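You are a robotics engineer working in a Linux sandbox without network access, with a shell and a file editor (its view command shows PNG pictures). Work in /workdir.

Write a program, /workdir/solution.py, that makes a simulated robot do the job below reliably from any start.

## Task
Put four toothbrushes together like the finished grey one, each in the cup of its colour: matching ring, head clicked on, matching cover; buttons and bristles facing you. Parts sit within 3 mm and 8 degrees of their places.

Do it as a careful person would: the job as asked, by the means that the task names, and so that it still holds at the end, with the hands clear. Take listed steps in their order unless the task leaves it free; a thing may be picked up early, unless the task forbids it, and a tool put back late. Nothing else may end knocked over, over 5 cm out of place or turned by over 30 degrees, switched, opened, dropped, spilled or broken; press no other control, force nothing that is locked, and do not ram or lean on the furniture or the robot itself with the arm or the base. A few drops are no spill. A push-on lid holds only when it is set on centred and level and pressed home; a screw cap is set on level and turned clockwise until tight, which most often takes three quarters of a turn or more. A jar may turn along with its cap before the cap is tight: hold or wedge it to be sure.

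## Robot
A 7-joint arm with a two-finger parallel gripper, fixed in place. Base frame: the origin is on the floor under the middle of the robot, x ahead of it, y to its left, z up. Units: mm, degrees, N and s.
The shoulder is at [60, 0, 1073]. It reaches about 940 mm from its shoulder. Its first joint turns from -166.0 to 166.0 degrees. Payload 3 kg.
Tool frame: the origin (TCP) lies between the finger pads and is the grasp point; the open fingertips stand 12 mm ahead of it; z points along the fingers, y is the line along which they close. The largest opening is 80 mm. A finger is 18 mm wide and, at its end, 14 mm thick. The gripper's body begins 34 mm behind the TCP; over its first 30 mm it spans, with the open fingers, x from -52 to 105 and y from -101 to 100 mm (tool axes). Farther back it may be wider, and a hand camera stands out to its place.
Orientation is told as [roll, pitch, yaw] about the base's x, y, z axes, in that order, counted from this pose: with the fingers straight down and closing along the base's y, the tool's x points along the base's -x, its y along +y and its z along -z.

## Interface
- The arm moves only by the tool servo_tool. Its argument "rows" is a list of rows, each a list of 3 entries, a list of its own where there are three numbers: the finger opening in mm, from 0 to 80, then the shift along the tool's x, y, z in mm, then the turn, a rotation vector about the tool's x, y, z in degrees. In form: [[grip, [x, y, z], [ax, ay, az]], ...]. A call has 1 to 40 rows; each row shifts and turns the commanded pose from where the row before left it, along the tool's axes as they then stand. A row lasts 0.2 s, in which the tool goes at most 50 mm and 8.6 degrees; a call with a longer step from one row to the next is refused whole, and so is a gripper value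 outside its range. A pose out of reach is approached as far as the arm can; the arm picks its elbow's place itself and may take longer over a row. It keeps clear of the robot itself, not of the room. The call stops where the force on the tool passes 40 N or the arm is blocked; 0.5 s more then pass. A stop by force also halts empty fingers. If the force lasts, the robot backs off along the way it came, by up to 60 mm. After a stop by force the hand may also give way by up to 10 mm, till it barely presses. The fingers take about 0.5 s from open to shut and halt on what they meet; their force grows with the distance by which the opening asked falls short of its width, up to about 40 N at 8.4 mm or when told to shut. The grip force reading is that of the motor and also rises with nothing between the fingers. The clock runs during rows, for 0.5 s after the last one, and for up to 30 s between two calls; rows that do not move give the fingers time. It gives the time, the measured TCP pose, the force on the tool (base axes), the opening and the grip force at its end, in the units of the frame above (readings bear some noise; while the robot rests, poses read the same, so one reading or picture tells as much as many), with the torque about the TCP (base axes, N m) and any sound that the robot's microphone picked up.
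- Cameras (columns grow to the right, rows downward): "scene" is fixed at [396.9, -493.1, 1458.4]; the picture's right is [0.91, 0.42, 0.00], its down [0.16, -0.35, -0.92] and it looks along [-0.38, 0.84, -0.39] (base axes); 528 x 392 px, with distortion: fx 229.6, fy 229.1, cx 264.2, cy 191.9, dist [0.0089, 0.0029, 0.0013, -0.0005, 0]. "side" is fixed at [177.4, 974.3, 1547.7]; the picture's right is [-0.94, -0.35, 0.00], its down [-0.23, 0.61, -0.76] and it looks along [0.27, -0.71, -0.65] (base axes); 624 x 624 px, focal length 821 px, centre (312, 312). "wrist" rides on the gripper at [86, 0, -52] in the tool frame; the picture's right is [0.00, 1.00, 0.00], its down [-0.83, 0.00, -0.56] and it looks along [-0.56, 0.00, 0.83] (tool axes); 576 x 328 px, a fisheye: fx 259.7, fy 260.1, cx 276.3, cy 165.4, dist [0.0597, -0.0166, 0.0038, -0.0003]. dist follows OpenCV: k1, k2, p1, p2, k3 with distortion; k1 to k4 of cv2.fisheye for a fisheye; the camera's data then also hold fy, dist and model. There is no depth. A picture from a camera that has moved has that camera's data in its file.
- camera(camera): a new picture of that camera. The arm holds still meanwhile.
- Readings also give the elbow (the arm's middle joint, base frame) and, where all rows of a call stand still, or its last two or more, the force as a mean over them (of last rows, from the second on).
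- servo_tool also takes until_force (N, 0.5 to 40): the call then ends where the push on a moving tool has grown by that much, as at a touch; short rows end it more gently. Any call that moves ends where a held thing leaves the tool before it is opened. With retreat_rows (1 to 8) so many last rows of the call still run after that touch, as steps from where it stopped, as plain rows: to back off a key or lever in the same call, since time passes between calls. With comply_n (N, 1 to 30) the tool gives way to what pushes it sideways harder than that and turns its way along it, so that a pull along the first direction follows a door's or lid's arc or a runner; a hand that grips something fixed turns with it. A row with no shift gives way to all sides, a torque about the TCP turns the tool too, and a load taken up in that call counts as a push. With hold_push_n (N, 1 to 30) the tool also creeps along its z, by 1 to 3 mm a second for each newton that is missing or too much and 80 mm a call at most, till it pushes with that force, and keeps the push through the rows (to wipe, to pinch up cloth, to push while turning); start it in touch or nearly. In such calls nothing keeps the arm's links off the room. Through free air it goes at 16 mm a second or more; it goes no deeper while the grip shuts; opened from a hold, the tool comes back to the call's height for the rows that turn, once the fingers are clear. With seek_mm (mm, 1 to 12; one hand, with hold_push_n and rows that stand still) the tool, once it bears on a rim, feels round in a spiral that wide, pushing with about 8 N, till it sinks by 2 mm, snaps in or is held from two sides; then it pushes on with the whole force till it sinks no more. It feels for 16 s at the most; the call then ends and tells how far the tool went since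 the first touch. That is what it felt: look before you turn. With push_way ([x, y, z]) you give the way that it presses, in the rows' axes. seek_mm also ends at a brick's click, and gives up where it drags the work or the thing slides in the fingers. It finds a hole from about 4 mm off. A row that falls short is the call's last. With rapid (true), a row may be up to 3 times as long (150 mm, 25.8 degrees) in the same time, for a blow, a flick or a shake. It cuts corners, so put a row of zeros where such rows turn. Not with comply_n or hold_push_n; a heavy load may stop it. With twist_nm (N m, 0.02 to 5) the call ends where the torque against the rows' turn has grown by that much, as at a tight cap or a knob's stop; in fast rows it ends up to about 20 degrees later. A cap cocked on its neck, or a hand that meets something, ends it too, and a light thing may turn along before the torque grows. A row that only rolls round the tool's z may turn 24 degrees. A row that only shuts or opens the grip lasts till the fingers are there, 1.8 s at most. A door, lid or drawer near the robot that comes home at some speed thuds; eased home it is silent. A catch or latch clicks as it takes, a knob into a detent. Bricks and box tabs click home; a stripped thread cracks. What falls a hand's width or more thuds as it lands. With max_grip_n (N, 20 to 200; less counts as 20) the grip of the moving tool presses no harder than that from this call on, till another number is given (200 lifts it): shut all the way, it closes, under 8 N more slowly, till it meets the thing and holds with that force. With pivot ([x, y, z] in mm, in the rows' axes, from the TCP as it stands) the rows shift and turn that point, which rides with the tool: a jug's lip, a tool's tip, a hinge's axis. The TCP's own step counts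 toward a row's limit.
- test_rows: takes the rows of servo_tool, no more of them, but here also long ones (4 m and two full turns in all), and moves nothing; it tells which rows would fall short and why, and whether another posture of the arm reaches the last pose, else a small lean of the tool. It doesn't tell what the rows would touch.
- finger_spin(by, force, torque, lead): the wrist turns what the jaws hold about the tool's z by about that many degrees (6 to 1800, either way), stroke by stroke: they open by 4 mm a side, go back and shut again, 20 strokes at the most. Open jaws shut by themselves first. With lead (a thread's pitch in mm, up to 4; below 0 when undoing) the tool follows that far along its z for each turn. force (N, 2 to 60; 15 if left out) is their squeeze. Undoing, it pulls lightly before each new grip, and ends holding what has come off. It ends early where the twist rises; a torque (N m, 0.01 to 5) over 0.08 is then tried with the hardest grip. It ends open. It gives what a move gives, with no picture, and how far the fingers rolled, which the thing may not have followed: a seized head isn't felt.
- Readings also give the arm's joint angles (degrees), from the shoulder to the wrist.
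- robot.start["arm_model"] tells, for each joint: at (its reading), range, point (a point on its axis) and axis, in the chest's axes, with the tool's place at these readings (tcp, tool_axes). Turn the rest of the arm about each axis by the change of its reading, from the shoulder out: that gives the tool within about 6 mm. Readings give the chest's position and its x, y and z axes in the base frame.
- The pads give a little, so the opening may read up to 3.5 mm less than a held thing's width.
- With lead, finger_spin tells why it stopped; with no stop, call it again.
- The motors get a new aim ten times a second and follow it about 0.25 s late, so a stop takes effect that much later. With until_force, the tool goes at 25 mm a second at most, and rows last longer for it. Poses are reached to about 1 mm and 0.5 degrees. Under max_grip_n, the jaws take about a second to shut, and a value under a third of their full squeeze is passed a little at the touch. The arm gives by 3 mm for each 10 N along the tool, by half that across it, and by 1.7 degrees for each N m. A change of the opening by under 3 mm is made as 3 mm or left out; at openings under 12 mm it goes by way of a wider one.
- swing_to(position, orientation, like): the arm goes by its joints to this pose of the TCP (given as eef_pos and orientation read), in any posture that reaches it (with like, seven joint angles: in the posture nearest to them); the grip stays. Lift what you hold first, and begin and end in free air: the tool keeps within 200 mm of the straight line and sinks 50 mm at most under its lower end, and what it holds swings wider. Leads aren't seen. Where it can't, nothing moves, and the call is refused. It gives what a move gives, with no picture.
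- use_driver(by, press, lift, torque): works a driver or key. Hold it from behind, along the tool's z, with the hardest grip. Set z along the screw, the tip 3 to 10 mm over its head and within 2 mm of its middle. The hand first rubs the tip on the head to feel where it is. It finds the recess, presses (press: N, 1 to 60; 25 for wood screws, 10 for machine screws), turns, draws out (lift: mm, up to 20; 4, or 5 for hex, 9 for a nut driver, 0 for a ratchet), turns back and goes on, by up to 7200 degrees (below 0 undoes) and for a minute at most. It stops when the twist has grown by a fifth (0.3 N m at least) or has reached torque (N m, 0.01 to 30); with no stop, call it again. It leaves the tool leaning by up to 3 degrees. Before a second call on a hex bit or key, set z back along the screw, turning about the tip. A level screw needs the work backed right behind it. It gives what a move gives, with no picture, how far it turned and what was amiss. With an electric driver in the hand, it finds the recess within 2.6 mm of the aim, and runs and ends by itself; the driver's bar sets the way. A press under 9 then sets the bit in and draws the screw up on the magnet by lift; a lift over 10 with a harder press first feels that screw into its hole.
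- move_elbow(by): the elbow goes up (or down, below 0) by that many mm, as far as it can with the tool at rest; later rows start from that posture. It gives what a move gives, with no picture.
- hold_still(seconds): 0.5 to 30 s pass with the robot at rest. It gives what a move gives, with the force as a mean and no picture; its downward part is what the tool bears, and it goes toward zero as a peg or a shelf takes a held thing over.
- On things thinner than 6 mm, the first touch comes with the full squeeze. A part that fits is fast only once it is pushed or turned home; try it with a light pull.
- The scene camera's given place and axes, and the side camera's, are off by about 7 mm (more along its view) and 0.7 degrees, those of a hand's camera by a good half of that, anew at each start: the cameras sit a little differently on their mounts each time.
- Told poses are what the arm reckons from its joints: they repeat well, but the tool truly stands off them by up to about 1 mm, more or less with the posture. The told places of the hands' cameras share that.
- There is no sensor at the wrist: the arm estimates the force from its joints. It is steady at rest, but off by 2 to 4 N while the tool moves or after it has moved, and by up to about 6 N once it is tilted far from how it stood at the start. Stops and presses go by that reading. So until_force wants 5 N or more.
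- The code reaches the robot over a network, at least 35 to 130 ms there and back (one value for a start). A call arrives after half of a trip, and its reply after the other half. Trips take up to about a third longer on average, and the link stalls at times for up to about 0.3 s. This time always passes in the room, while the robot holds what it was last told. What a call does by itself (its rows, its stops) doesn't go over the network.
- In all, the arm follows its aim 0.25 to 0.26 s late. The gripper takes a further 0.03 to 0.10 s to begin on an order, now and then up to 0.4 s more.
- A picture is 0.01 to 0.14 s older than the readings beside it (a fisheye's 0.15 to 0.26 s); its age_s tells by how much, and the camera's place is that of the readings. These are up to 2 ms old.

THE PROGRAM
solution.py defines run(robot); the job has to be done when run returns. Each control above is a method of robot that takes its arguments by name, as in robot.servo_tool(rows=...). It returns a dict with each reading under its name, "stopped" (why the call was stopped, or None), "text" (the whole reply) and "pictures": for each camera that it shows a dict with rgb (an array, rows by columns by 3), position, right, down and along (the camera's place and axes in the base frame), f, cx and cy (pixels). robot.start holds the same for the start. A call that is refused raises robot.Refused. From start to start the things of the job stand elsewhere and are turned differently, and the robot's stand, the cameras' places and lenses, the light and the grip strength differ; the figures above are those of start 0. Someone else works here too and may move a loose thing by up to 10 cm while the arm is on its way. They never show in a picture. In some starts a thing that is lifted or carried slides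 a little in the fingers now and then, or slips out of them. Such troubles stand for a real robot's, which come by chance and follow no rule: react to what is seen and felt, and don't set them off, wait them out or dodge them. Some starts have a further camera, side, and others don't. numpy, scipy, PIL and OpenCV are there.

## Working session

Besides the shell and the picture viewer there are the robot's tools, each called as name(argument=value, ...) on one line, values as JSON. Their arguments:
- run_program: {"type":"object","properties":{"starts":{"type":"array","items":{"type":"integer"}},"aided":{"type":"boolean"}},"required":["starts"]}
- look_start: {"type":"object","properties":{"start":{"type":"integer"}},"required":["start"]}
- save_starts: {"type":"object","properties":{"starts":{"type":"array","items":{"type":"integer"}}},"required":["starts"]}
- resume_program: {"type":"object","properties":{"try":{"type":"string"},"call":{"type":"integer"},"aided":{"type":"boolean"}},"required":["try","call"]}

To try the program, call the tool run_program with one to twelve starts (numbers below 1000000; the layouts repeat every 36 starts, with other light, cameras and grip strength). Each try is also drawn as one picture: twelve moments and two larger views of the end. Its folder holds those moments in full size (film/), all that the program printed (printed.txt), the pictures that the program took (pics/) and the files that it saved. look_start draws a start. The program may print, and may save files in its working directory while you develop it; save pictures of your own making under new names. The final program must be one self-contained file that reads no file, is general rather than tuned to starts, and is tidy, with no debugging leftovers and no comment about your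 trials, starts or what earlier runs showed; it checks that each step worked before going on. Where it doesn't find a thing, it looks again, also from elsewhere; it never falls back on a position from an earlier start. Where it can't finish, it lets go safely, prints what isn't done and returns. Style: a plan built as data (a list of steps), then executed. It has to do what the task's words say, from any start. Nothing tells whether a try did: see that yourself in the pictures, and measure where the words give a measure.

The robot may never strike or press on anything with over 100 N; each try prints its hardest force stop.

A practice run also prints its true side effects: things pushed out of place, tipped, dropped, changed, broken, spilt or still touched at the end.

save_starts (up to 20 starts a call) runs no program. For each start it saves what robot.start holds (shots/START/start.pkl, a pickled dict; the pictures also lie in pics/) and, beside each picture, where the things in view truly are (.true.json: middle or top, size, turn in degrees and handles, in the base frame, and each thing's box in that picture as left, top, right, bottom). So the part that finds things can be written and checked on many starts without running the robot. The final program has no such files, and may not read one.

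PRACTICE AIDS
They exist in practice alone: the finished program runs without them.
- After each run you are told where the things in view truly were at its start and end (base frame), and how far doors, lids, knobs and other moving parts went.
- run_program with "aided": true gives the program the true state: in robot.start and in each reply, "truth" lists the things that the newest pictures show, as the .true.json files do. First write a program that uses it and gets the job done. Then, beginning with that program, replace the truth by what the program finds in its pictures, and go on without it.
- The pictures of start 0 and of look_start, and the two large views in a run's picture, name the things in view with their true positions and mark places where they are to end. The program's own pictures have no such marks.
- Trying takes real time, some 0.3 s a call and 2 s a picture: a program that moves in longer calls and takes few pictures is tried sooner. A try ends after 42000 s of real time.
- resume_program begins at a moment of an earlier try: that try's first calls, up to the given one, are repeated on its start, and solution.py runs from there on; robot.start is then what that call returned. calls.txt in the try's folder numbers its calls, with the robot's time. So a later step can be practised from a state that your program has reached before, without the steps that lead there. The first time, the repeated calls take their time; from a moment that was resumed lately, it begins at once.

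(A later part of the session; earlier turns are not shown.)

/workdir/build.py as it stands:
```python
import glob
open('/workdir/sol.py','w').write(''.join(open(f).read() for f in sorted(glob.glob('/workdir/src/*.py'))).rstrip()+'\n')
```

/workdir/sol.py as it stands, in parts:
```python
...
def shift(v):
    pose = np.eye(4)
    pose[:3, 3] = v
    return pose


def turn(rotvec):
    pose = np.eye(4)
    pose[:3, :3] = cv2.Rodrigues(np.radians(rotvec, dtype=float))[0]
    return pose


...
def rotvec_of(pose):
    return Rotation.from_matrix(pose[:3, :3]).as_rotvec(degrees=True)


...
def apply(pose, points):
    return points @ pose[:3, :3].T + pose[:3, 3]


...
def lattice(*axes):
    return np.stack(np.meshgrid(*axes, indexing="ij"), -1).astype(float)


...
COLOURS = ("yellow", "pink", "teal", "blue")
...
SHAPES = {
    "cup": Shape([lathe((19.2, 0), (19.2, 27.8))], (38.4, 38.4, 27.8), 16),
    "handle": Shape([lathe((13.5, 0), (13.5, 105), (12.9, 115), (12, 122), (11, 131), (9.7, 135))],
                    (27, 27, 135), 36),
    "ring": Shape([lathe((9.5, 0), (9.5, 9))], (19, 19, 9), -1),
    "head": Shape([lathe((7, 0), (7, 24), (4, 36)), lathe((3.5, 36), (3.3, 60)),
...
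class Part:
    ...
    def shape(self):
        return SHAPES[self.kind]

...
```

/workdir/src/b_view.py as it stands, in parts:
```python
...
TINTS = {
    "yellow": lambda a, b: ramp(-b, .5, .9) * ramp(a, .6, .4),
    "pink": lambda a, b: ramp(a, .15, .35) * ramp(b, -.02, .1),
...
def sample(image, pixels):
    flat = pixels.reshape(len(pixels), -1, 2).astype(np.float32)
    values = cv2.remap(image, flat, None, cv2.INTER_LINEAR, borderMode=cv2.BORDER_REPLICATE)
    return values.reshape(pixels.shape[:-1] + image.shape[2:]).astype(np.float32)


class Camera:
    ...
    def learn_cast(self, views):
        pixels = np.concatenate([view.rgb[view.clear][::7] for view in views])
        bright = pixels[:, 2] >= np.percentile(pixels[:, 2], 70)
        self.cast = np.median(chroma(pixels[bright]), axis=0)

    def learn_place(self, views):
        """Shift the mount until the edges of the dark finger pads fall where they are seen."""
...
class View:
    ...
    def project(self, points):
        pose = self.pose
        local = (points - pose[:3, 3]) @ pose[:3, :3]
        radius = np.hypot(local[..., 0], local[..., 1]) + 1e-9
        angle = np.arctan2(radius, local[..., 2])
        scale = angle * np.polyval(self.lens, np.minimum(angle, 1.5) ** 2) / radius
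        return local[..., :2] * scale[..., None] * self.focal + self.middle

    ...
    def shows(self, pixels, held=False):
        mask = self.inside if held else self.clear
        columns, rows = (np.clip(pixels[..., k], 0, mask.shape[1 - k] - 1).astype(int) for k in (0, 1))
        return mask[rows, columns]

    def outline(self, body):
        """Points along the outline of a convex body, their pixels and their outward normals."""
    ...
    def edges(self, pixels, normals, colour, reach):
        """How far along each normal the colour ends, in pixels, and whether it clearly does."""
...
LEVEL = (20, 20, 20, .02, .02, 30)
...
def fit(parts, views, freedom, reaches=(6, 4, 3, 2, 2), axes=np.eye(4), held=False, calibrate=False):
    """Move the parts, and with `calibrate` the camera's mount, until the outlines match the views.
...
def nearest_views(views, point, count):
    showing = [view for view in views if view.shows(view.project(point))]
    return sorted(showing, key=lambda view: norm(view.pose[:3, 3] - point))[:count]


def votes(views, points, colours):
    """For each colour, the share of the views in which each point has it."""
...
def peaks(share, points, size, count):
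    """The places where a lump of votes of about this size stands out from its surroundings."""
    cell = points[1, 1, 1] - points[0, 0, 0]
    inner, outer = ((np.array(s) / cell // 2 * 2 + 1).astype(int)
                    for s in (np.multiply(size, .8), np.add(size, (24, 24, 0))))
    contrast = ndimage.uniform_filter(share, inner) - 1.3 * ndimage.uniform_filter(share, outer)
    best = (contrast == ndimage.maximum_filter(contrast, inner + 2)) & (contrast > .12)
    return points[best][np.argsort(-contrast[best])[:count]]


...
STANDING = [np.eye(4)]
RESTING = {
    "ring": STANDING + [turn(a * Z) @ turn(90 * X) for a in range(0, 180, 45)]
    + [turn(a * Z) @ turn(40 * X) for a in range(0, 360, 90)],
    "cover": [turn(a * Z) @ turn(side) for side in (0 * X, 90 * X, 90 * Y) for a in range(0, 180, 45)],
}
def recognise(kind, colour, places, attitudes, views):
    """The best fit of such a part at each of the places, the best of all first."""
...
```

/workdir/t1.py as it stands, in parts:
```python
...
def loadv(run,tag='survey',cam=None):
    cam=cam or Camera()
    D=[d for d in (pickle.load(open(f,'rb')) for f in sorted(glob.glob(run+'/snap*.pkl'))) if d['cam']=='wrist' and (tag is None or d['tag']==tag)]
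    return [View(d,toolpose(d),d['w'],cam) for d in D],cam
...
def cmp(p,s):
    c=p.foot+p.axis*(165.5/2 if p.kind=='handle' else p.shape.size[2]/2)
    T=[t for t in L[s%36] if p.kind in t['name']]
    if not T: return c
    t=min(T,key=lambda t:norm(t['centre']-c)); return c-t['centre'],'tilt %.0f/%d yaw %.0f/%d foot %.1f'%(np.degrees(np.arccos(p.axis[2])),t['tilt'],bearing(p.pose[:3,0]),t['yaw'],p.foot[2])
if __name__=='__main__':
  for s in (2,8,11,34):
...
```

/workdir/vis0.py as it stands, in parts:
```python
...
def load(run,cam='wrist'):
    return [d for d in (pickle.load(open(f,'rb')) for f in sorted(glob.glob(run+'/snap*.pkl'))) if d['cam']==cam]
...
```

View /workdir/v/s.png

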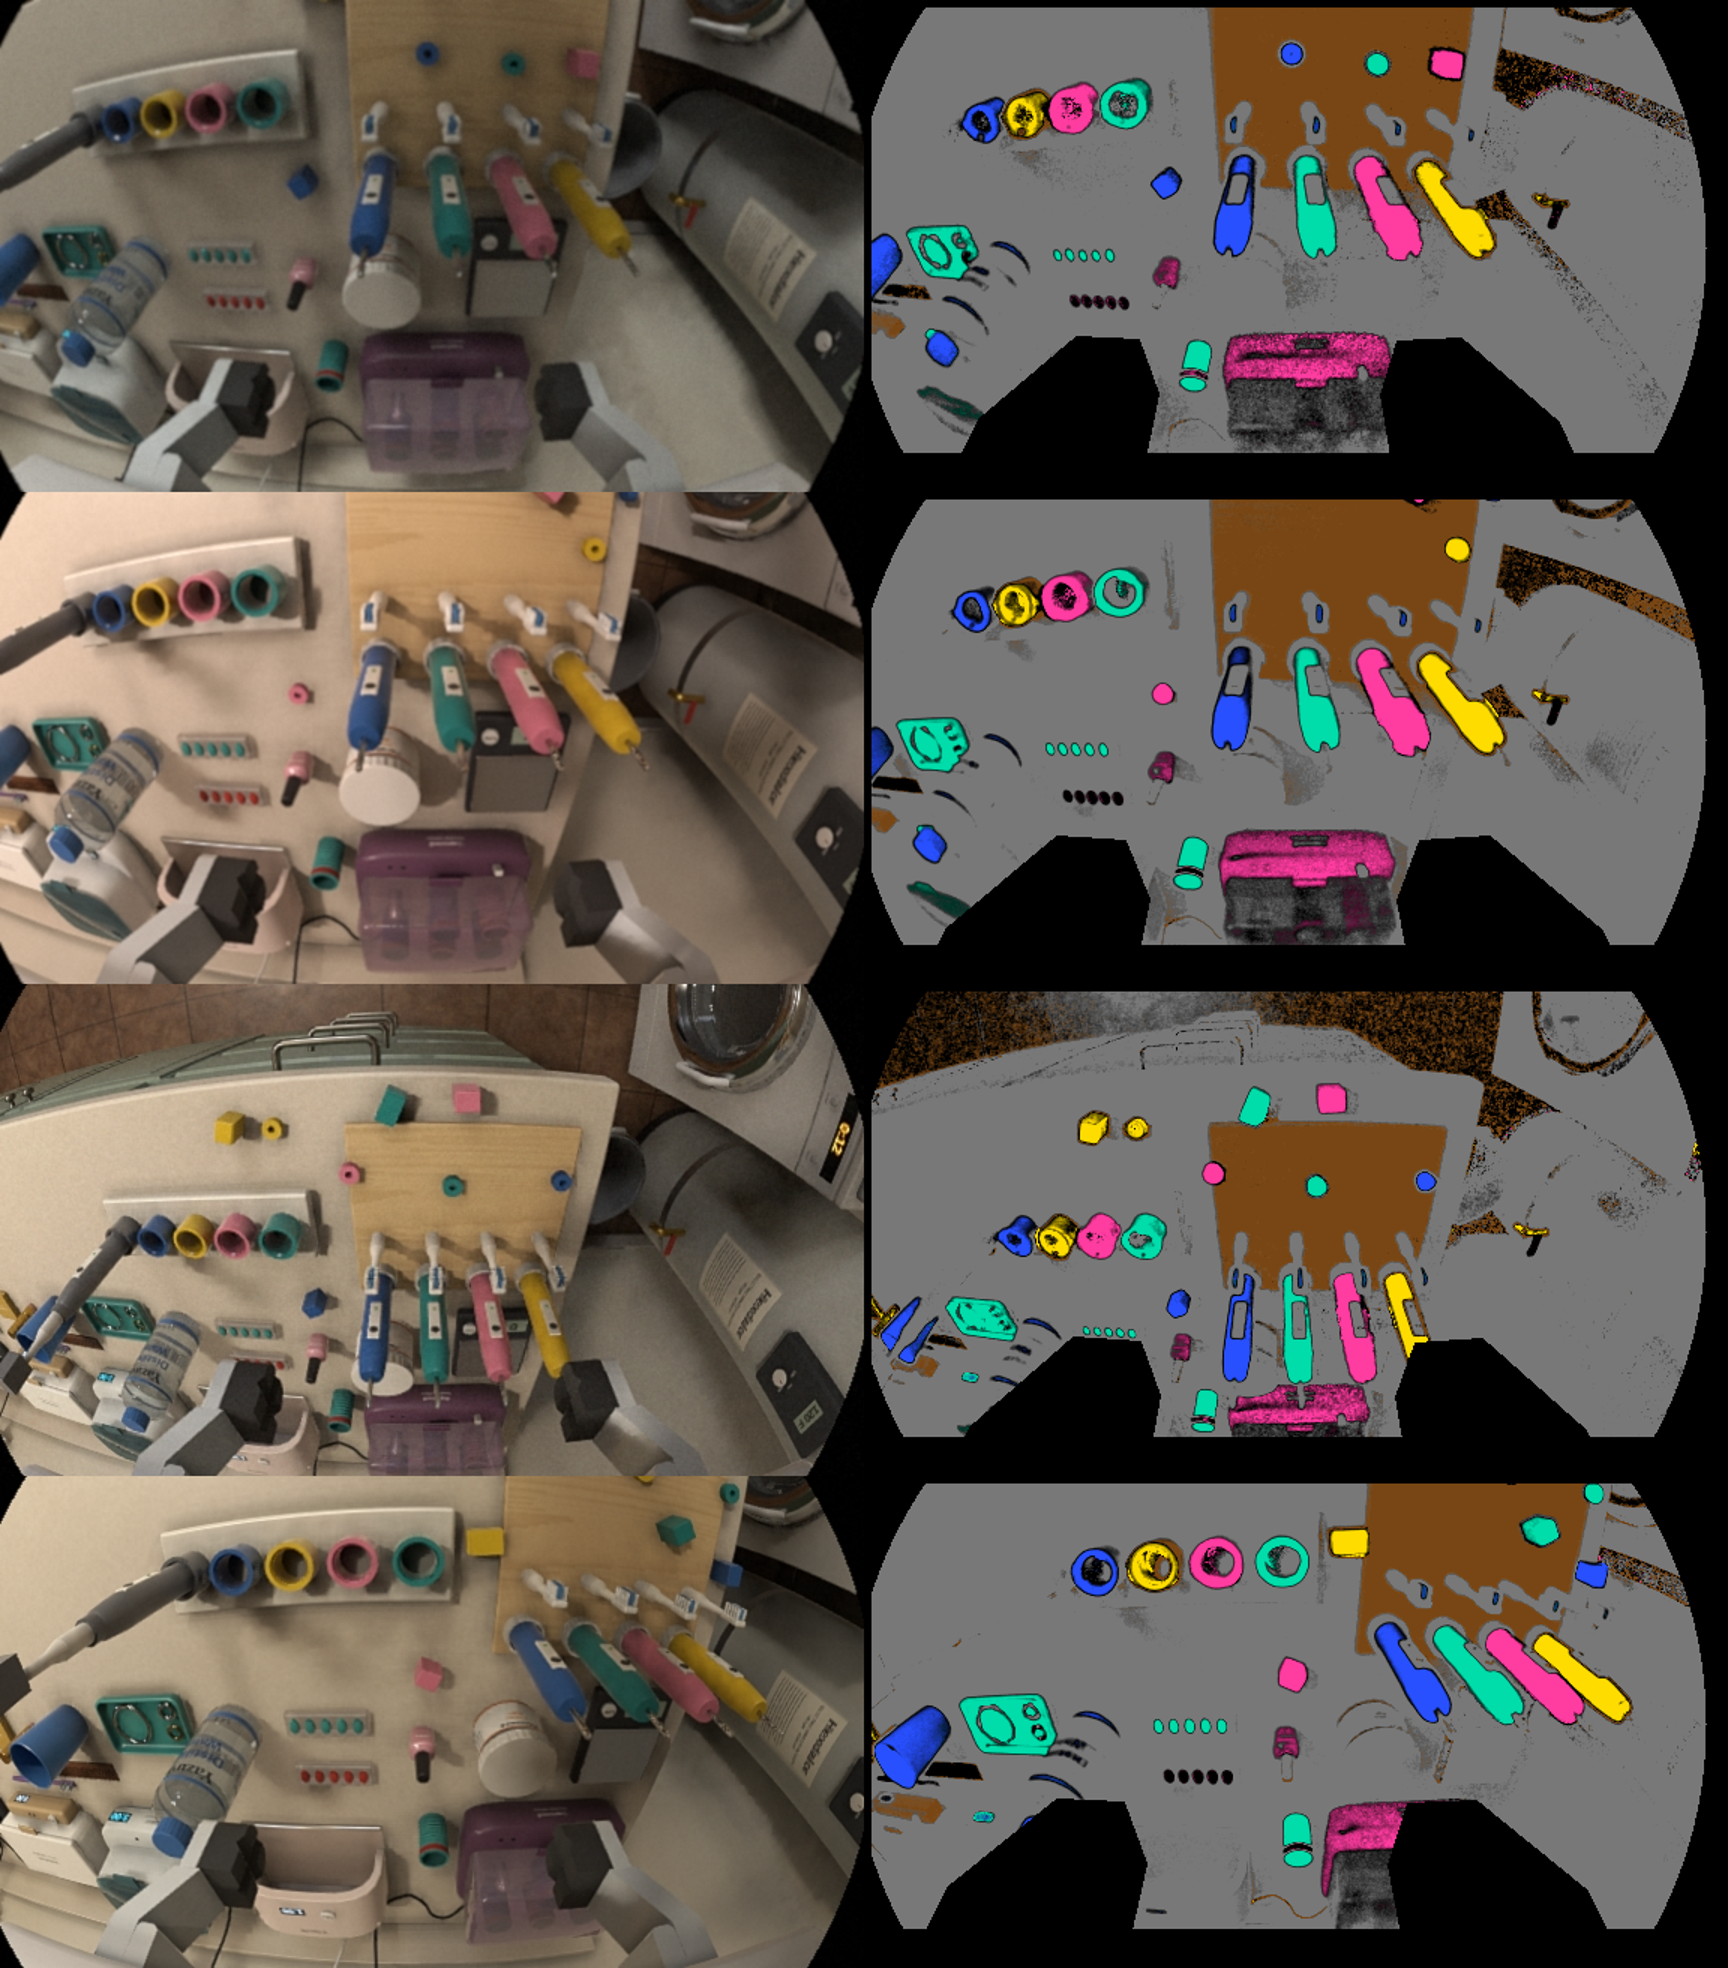

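```bash
cd /workdir && python - <<'E'
import re
s=open('src/b_view.py').read()
old=s[s.index("    inner, outer = ((np.array(s) / cell"):s.index("    best = (contrast ==")]
new='''    inner, outer = ((np.add(size, (margin, margin, 0)) / cell // 2 * 2 + 1).astype(int) for margin in (-4, 24))
    lump, around = (ndimage.uniform_filter(share, window, mode=("nearest", "nearest", "constant"))
                    for window in (inner, outer))
    contrast = lump - 1.3 * around
'''
s=s.replace(old,new); open('src/b_view.py','w').write(s)
s=open('t1.py').read()
s=s[:s.index("if __name__")]+'''
def overlay(v,p,size=50,k=6,held=False,reach=2):
    c=v.project(p.centre); o=c-size/2
    im=cv2.warpAffine(v.rgb,np.array([[k,0,-o[0]*k],[0,k,-o[1]*k]],float),(int(size*k),int(size*k)),flags=cv2.INTER_CUBIC)
    for piece in p.shape.pieces:
        P,q,n=v.outline(apply(p.pose,piece)); e,ok=v.edges(q,n,p.colour,reach); w=(P-p.foot)@p.axis>p.shape.hidden
        for a,b,f,ww in zip(q,q+e[:,None]*n,ok,w):
            cv2.circle(im,((a-o)*k).astype(int),1,(255,255,255) if ww else (0,0,0),-1)
            if f and ww: cv2.circle(im,((b-o)*k).astype(int),1,(255,0,0),-1)
    return im
def save(rows,f='v/s.png'):
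    from PIL import Image
    rows=[np.hstack(r) if isinstance(r,list) else r for r in rows]; w=max(r.shape[1] for r in rows)
    Image.fromarray(np.vstack([np.pad(r,((0,0),(0,w-r.shape[1]),(0,0))) for r in rows])).save(f)
'''
open('t1.py','w').write(s)
E
cat > t3.py <<'E'
from t1 import *
for s in (2,8,11,34):
    V,cam=loadv(f'runs/008_start{s}'); t=time.time()
    cam.learn_cast(V); cam.learn_place(V); print(s,cam.cast,cam.mount[:3,3],time.time()-t)
    V,_=loadv(f'runs/008_start{s}',cam=cam)
    P=lattice(np.arange(150,850,4),np.arange(100,750,4),np.arange(856,1030,5)); W=votes(V,P,COLOURS); print('votes',time.time()-t)
    parts=[]
    for kind in ('handle','cup','cover','ring'):
        for col,w in zip(COLOURS,W):
            zs=slice(None) if kind=='handle' else slice(0,13)
            pk=peaks(w[:,:,zs],P[:,:,zs],SHAPES[kind].size,6); pk=[p for p in pk if all(norm((p-q.centre)[:2])>q.shape.size[0]/2+3 for q in parts)][:3]
            r=recognise(kind,col,pk,RESTING.get(kind,STANDING),V); parts.append(r[0]); print(kind,col,np.array([x.match for x in r]),end=' ')
        if kind=='handle':
            fit(parts,V,LEVEL,calibrate=True); print('mount',cam.mount[:3,3],rotvec_of(cam.mount))
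    fit([p for p in parts if p.kind!='cup'],V,LEVEL,(3,2,2),calibrate=True); print('mount',cam.mount[:3,3],rotvec_of(cam.mount))
    for p in parts: print(p.kind,p.colour,round(p.match,2),cmp(p,s))
    pickle.dump((V,cam,parts),open(f'v/fit{s}.pkl','wb'))
    if s==2: save([[overlay(v,p) for v in nearest_views(V,p.centre,6)] for p in parts[4:8]+parts[8:9]+parts[12:13]])
E
python t3.py
```

```text
2 [ 0.1  -0.15] [ 3.57 -0.42  2.68] 0.358306884765625
votes 2.0058040618896484
handle yellow [0.72 0.31] handle pink [0.72 0.37] handle teal [0.61 0.13] handle blue [0.54 0.34] mount [ 3.91 -0.17  2.69] [-0.14 -0.22  0.02]
cup yellow [0.66 0.25] cup pink [0.76 0.26 0.18] cup teal [0.98 0.37 0.31] cup blue [0.8  0.21] cover yellow [0.72 0.21] cover pink [0.82 0.33 0.15] cover teal [0.88 0.52 0.29] cover blue [0.68 0.34] ring yellow [0.78] ring pink [0.89] ring teal [0.95 0.45 0.43] ring blue [1.] mount [ 4.08 -0.06  2.69] [-0.13 -0.25  0.03]
handle yellow 0.72 (array([ 0.28, -0.89,  0.79]), 'tilt 0/0 yaw -24/-45 foot 868.0')
handle pink 0.72 (array([-0.13, -0.32,  0.56]), 'tilt 0/0 yaw 4/-45 foot 867.8')
handle teal 0.66 (array([-0.33,  0.38,  0.5 ]), 'tilt 0/0 yaw 37/-45 foot 867.7')
handle blue 0.64 (array([ 0.09, -0.1 ,  0.59]), 'tilt 0/0 yaw -16/-45 foot 867.8')
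cup yellow 0.66 [633.21 245.64 884.08]
cup pink 0.76 [597.75 280.37 886.55]
cup teal 0.98 [562.42 315.08 887.67]
cup blue 0.8 [668.86 209.   887.43]
cover yellow 0.73 (array([-0.1 , -0.18, -0.66]), 'tilt 2/0 yaw 117/-62 foot 859.0')
cover pink 0.86 (array([ 0.15, -0.1 , -0.47]), 'tilt 2/0 yaw 50/-131 foot 859.1')
cover teal 0.88 (array([ 0.2 ,  0.1 , -0.22]), 'tilt 89/90 yaw 112/-69 foot 869.6')
cover blue 0.74 (array([-0.4 , -0.28, -0.72]), 'tilt 1/0 yaw 73/73 foot 858.9')
ring yellow 0.65 (array([ 0.05,  0.7 , -0.23]), 'tilt 43/0 yaw 1/57 foot 860.5')
ring pink 0.86 (array([ 0.2 , -0.29,  0.09]), 'tilt 6/0 yaw 43/-180 foot 867.6')
ring teal 1.0 (array([-0.1 , -0.07, -0.28]), 'tilt 3/0 yaw 35/4 foot 867.2')
ring blue 1.0 (array([-0.15, -0.02, -0.16]), 'tilt 2/0 yaw 10/-126 foot 867.3')
8 [ 0.1  -0.17] [-4.73  3.74 -0.95] 0.29335975646972656
votes 1.8296010494232178
handle yellow [0.74 0.25] handle pink [0.7  0.04] handle teal [0.58 0.35] handle blue [0.57 0.32] mount [-4.69  3.93 -0.98] [-0.2  -0.11  0.01]
cup yellow [0.55 0.28 0.18] cup pink [0.79 0.22] cup teal [0.83 0.43 0.17] cup blue [0.75 0.26] cover yellow [0.77 0.25] cover pink [0.86 0.25 0.19] cover teal [0.79 0.39 0.31] cover blue [0.81 0.29] ring yellow [0.83] ring pink [0.82] ring teal [0.98 0.48 0.48] ring blue [0.93] mount [-4.75  4.   -0.97] [-0.2  -0.07  0.03]
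handle yellow 0.74 (array([-0.22,  0.17,  1.08]), 'tilt 0/0 yaw -8/-45 foot 868.3')
handle pink 0.72 (array([-0.75, -0.3 ,  0.83]), 'tilt 0/0 yaw -3/-45 foot 868.1')
handle teal 0.66 (array([0.04, 0.44, 0.7 ]), 'tilt 0/0 yaw 11/-45 foot 867.9')
handle blue 0.64 (array([-0.42,  0.06,  0.75]), 'tilt 0/0 yaw 11/-45 foot 868.0')
cup yellow 0.55 [597.67 352.28 884.21]
cup pink 0.79 [562.36 386.7  887.33]
cup teal 0.83 [526.85 421.64 887.88]
cup blue 0.75 [633.33 315.7  887.45]
cover yellow 0.79 (array([-0.16,  1.06,  0.  ]), 'tilt 89/90 yaw 88/-4 foot 868.7')
cover pink 0.89 (array([-0.18,  0.28, -0.13]), 'tilt 1/0 yaw 21/21 foot 859.5')
cover teal 0.86 (array([-0.1 ,  0.87, -0.18]), 'tilt 1/0 yaw 79/-102 foot 867.4')
cover blue 0.81 (array([-0.27,  0.8 ,  0.2 ]), 'tilt 4/0 yaw 139/140 foot 859.8')
ring yellow 0.84 (array([ 0.33,  1.2 , -0.01]), 'tilt 12/0 yaw 30/118 foot 867.6')
ring pink 0.8 (array([0.02, 0.29, 0.83]), 'tilt 45/0 yaw -1/103 foot 861.6')
ring teal 0.98 (array([-0.55,  0.91,  0.26]), 'tilt 5/0 yaw 14/-87 foot 867.8')
ring blue 0.85 (array([-0.62,  0.63, -0.19]), 'tilt 3/0 yaw 27/-149 foot 859.3')
11 [ 0.06 -0.12] [ 5.91  4.22 -5.18] 0.2851090431213379
votes 1.8250117301940918
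handle yellow [0.69] handle pink [0.72 0.38] handle teal [0.55 0.29 0.19] handle blue [0.46 0.39] mount [ 5.91  4.15 -5.16] [ 0.1  -0.15  0.  ]
cup yellow [0.53 0.27] cup pink [0.74 0.24] cup teal [0.86 0.45 0.26] cup blue [0.59 0.23] cover yellow [0.71 0.15] cover pink [0.78 0.24 0.23] cover teal [0.84 0.45 0.26] cover blue [0.59 0.3 ] ring yellow [0.66] ring pink [0.78] ring teal [0.95 0.66 0.37] ring blue [0.93] mount [ 5.89  4.16 -5.16] [ 0.1  -0.11  0.02]
handle yellow 0.68 (array([ 0.51, -1.32,  1.59]), 'tilt 0/0 yaw -60/-45 foot 868.8')
handle pink 0.73 (array([ 0.07, -0.64,  1.47]), 'tilt 0/0 yaw -18/-45 foot 868.7')
handle teal 0.61 (array([ 0.66, -1.05,  1.5 ]), 'tilt 0/0 yaw 15/-45 foot 868.8')
handle blue 0.6 (array([-0.05, -0.57,  1.56]), 'tilt 0/0 yaw 19/-45 foot 868.8')
cup yellow 0.53 [598.81 280.38 886.13]
cup pink 0.74 [563.15 314.92 888.66]
cup teal 0.86 [527.59 350.2  888.34]
cup blue 0.59 [633.46 244.43 888.5 ]
cover yellow 0.7 (array([-0.14,  0.8 ,  1.44]), 'tilt 91/90 yaw 31/-150 foot 871.7')
cover pink 0.76 (array([ 0.51, -1.03,  1.07]), 'tilt 1/0 yaw 135/-45 foot 868.7')
cover teal 0.83 (array([ 0.04, -0.6 ,  0.55]), 'tilt 17/18 yaw 95/-84 foot 864.8')
cover blue 0.67 (array([0.72, 0.18, 0.22]), 'tilt 4/0 yaw -15/-15 foot 859.9')
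ring yellow 0.55 (array([ 0.57,  0.51, -0.  ]), 'tilt 15/0 yaw 29/85 foot 859.7')
ring pink 0.81 (array([ 0.6 , -0.27,  0.18]), 'tilt 46/41 yaw -29/-26 foot 866.1')
ring teal 0.94 (array([ 0.72, -0.04,  1.05]), 'tilt 4/0 yaw 58/161 foot 868.6')
ring blue 0.93 (array([ 0.64, -0.24,  0.44]), 'tilt 1/0 yaw 96/-108 foot 867.9')
34 [ 0.14 -0.14] [-3.27  1.93  5.31] 0.2963569164276123
votes 1.7528254985809326
handle yellow [0.65] handle pink [0.58 0.31] handle teal [0.52 0.25] handle blue [0.38] mount [-3.11  2.66  5.34] [ 0.06  0.46 -0.67]
cup yellow [0.48 0.19 0.1 ] cup pink [0.71 0.16] cup teal [0.95 0.44 0.25] cup blue [0.86 0.2 ] cover yellow [0.6  0.48 0.32] cover pink [0.7  0.28 0.13] cover teal [0.81 0.34 0.28] cover blue [0.62 0.3 ] ring yellow [0.91] ring pink [0.85 0.25] ring teal [0.89 0.44 0.43] ring blue [0.93] mount [-3.04  2.82  5.34] [ 0.11  0.41 -0.68]
handle yellow 0.68 (array([0.31, 0.51, 0.37]), 'tilt 0/0 yaw 7/-45 foot 867.6')
handle pink 0.71 (array([-0.04,  0.03, -0.16]), 'tilt 0/0 yaw -12/-45 foot 867.1')
handle teal 0.64 (array([ 0.64,  0.53, -0.57]), 'tilt 0/0 yaw -24/-45 foot 866.7')
handle blue 0.6 (array([ 0.2 ,  1.28, -0.76]), 'tilt 0/0 yaw 29/-45 foot 866.5')
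cup yellow 0.48 [703.99 317.03 882.66]
cup pink 0.71 [668.67 350.87 886.48]
cup teal 0.95 [633.3  385.9  887.19]
cup blue 0.86 [740.39 279.98 886.09]
cover yellow 0.56 (array([ 0.04,  0.97, -1.97]), 'tilt 1/0 yaw 91/-90 foot 857.6')
cover pink 0.74 (array([ 0.34,  1.55, -1.54]), 'tilt 1/0 yaw 103/102 foot 866.1')
cover teal 0.81 (array([-0.44,  1.53, -1.58]), 'tilt 1/0 yaw 28/26 foot 858.0')
cover blue 0.69 (array([-0.22,  1.27, -1.96]), 'tilt 3/0 yaw -30/-30 foot 857.7')
ring yellow 0.89 (array([-0.58,  1.64, -1.35]), 'tilt 3/0 yaw 24/10 foot 866.2')
ring pink 0.89 (array([ 0.34,  0.74, -1.56]), 'tilt 6/0 yaw -2/-118 foot 858.0')
ring teal 0.91 (array([ 0.36,  1.24, -2.72]), 'tilt 6/0 yaw 34/70 foot 856.8')
ring blue 0.93 (array([-0.51,  1.7 , -2.  ]), 'tilt 90/90 yaw 52/-128 foot 867.0')
```

View /workdir/v/s.png

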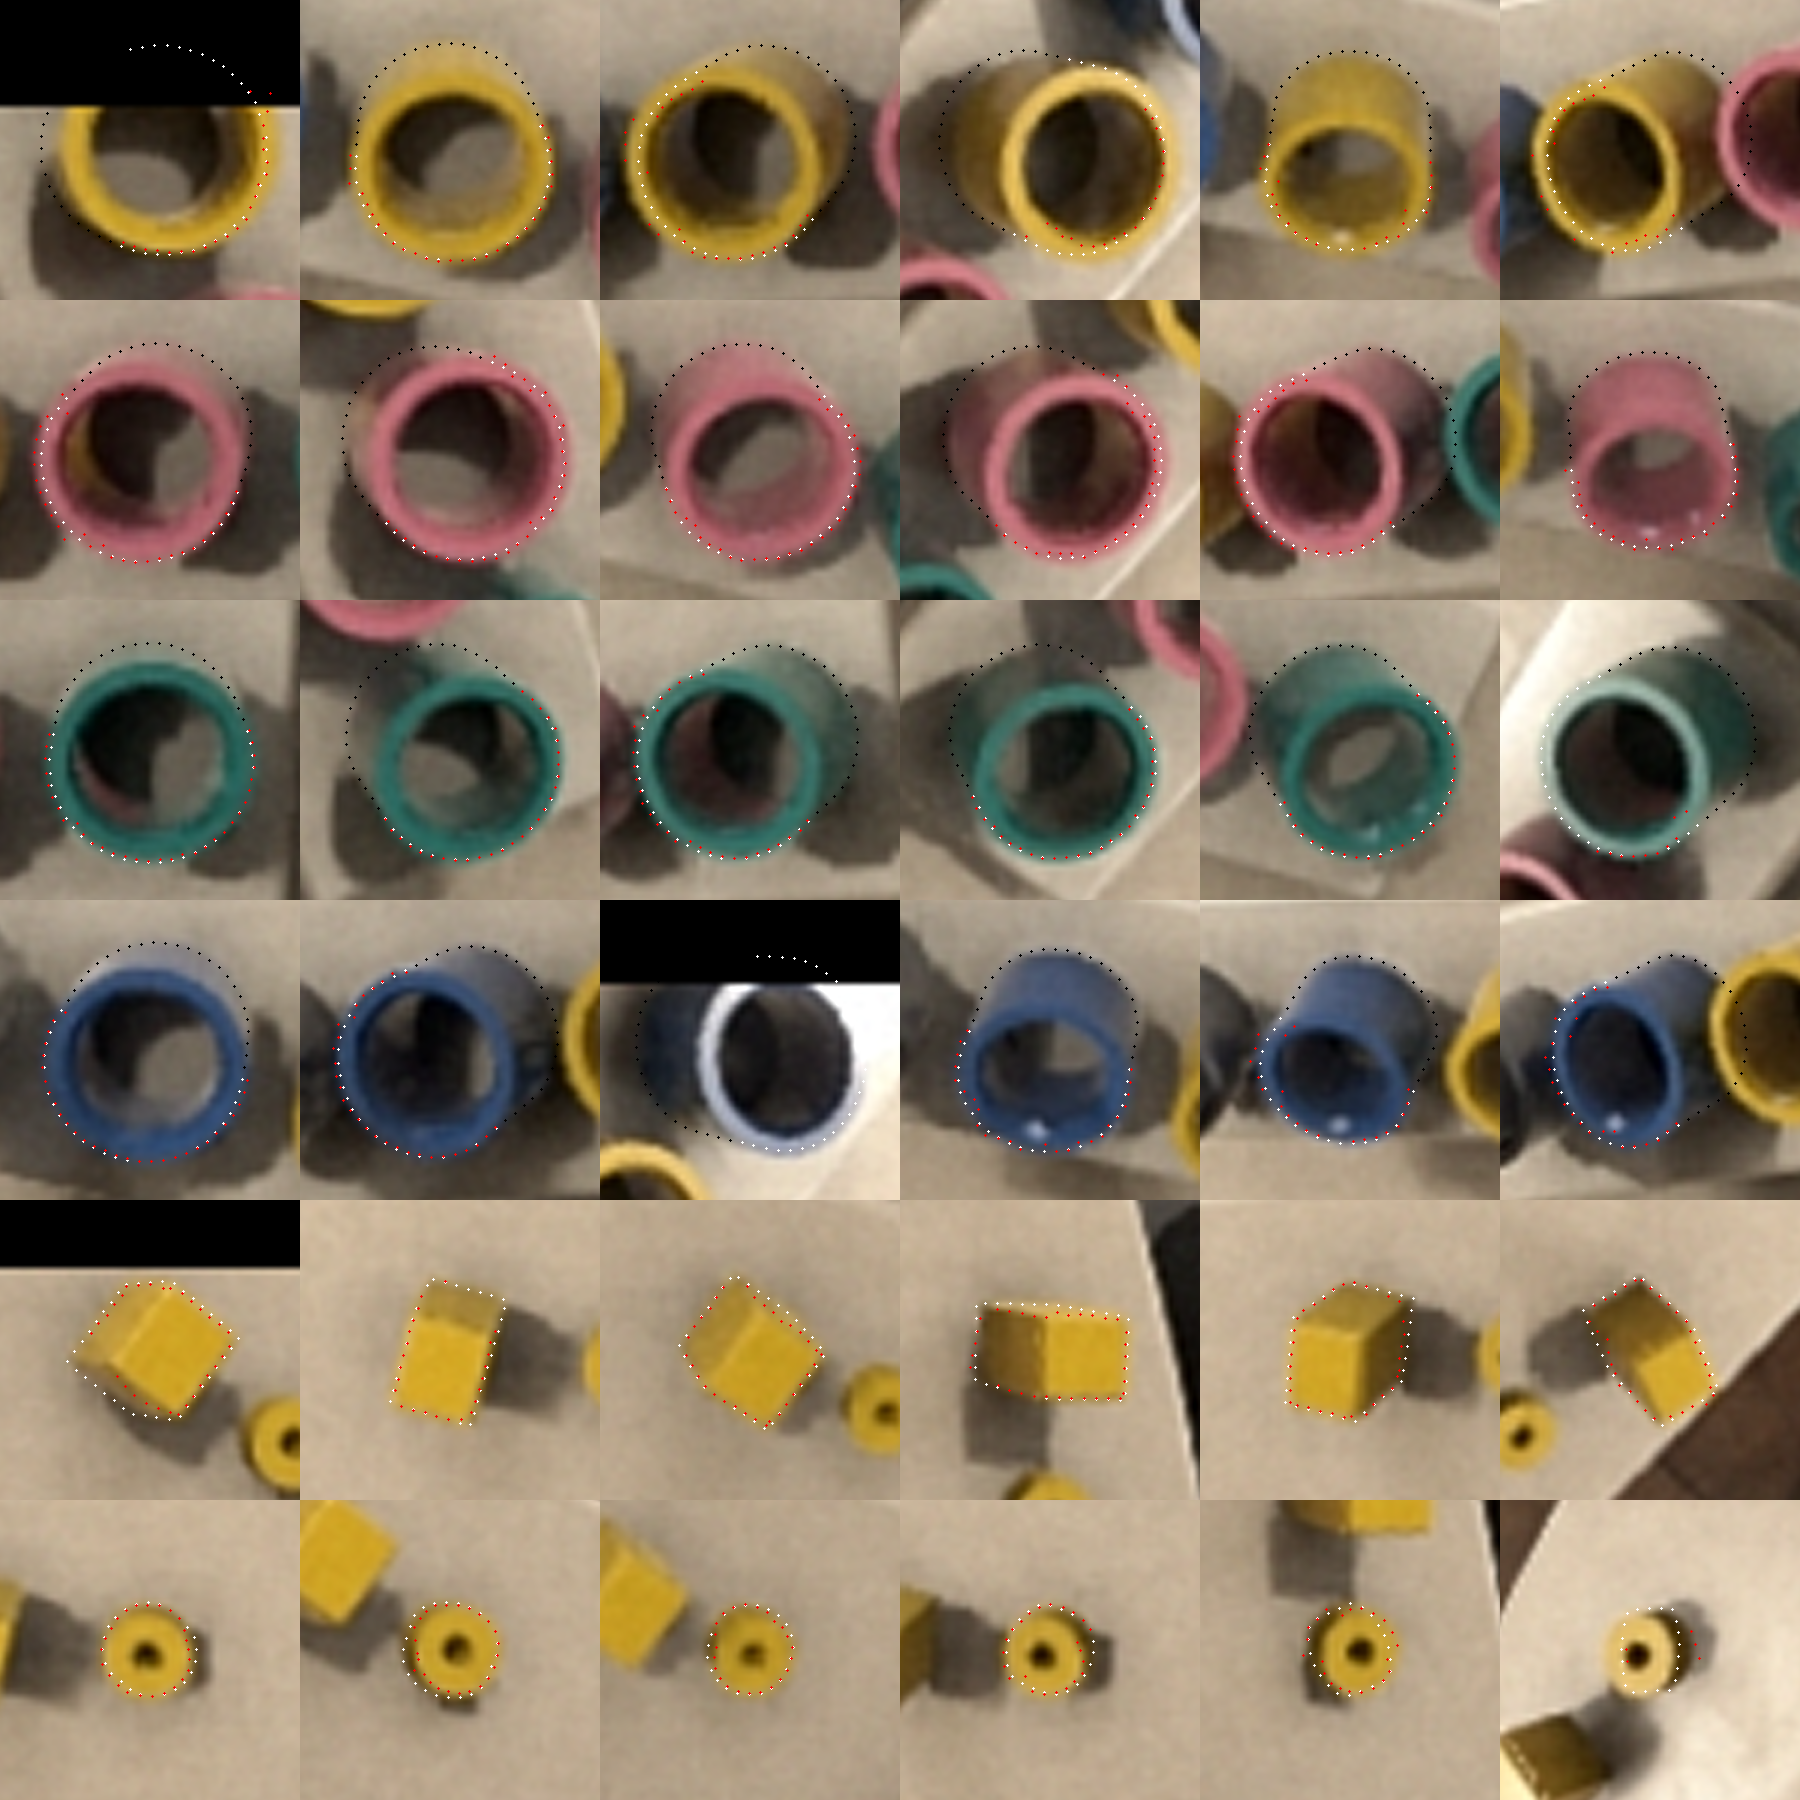

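```bash
cd /workdir && sed -i 's/ramp(-b, .5, .9) \* ramp(a, .6, .4)/ramp(-b, .25, .7) * ramp(a, .6, .4)/' src/b_view.py && cat > t4.py <<'E'
from t1 import *
def relief(views, points):
    total, energy, count = (np.zeros(points.shape[:-1], np.float32) for _ in range(3))
    for view in views:
        level = np.log(view.rgb.mean(2, dtype=np.float32) + 10)
        detail = np.tanh((cv2.GaussianBlur(level, (0, 0), 1.2) - cv2.GaussianBlur(level, (0, 0), 3)) / .04)
        pixels = view.project(points)
        shown = view.shows(pixels)
        seen = shown * sample(detail, pixels)
        total += seen; energy += seen ** 2; count += shown
    smooth = lambda a: ndimage.uniform_filter(a, (7, 7, 1))
    return smooth(total ** 2 - energy) / (smooth((energy + .05 * count) * (count - 1))+4)
rows=[]
for s in (2,8,11,34):
    V,cam,parts=pickle.load(open(f'v/fit{s}.pkl','rb')); t=time.time()
    o=parts[0].foot; F=shift([o[0],o[1],860])@turn(-45*Z)
    P=lattice(np.arange(-120,560,2.5),np.arange(-270,200,2.5),np.arange(0,260,6)); S=relief(V,apply(F,P).astype(np.float32)); print(time.time()-t)
    r=[]
    for th in (.35,.45):
        H=np.where(S>th,P[...,2],-1).max(2); im=cv2.applyColorMap(np.clip(H*1.3,0,255).astype(np.uint8),cv2.COLORMAP_JET)[...,::-1]*(H>=0)[...,None]; r.append(im)
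    H=np.where(S.max(2)>.3,S.argmax(2)*6,-1); r.append(cv2.applyColorMap(np.clip(H*1.3,0,255).astype(np.uint8),cv2.COLORMAP_JET)[...,::-1]*(H>=0)[...,None])
    rows.append([cv2.resize(np.ascontiguousarray(i.transpose(1,0,2)[::-1]),None,fx=2,fy=2,interpolation=0) for i in r])
save(rows)
E
python t4.py
```

```text
3.7937023639678955
2.995060443878174
2.920597553253174
3.192378282546997
```

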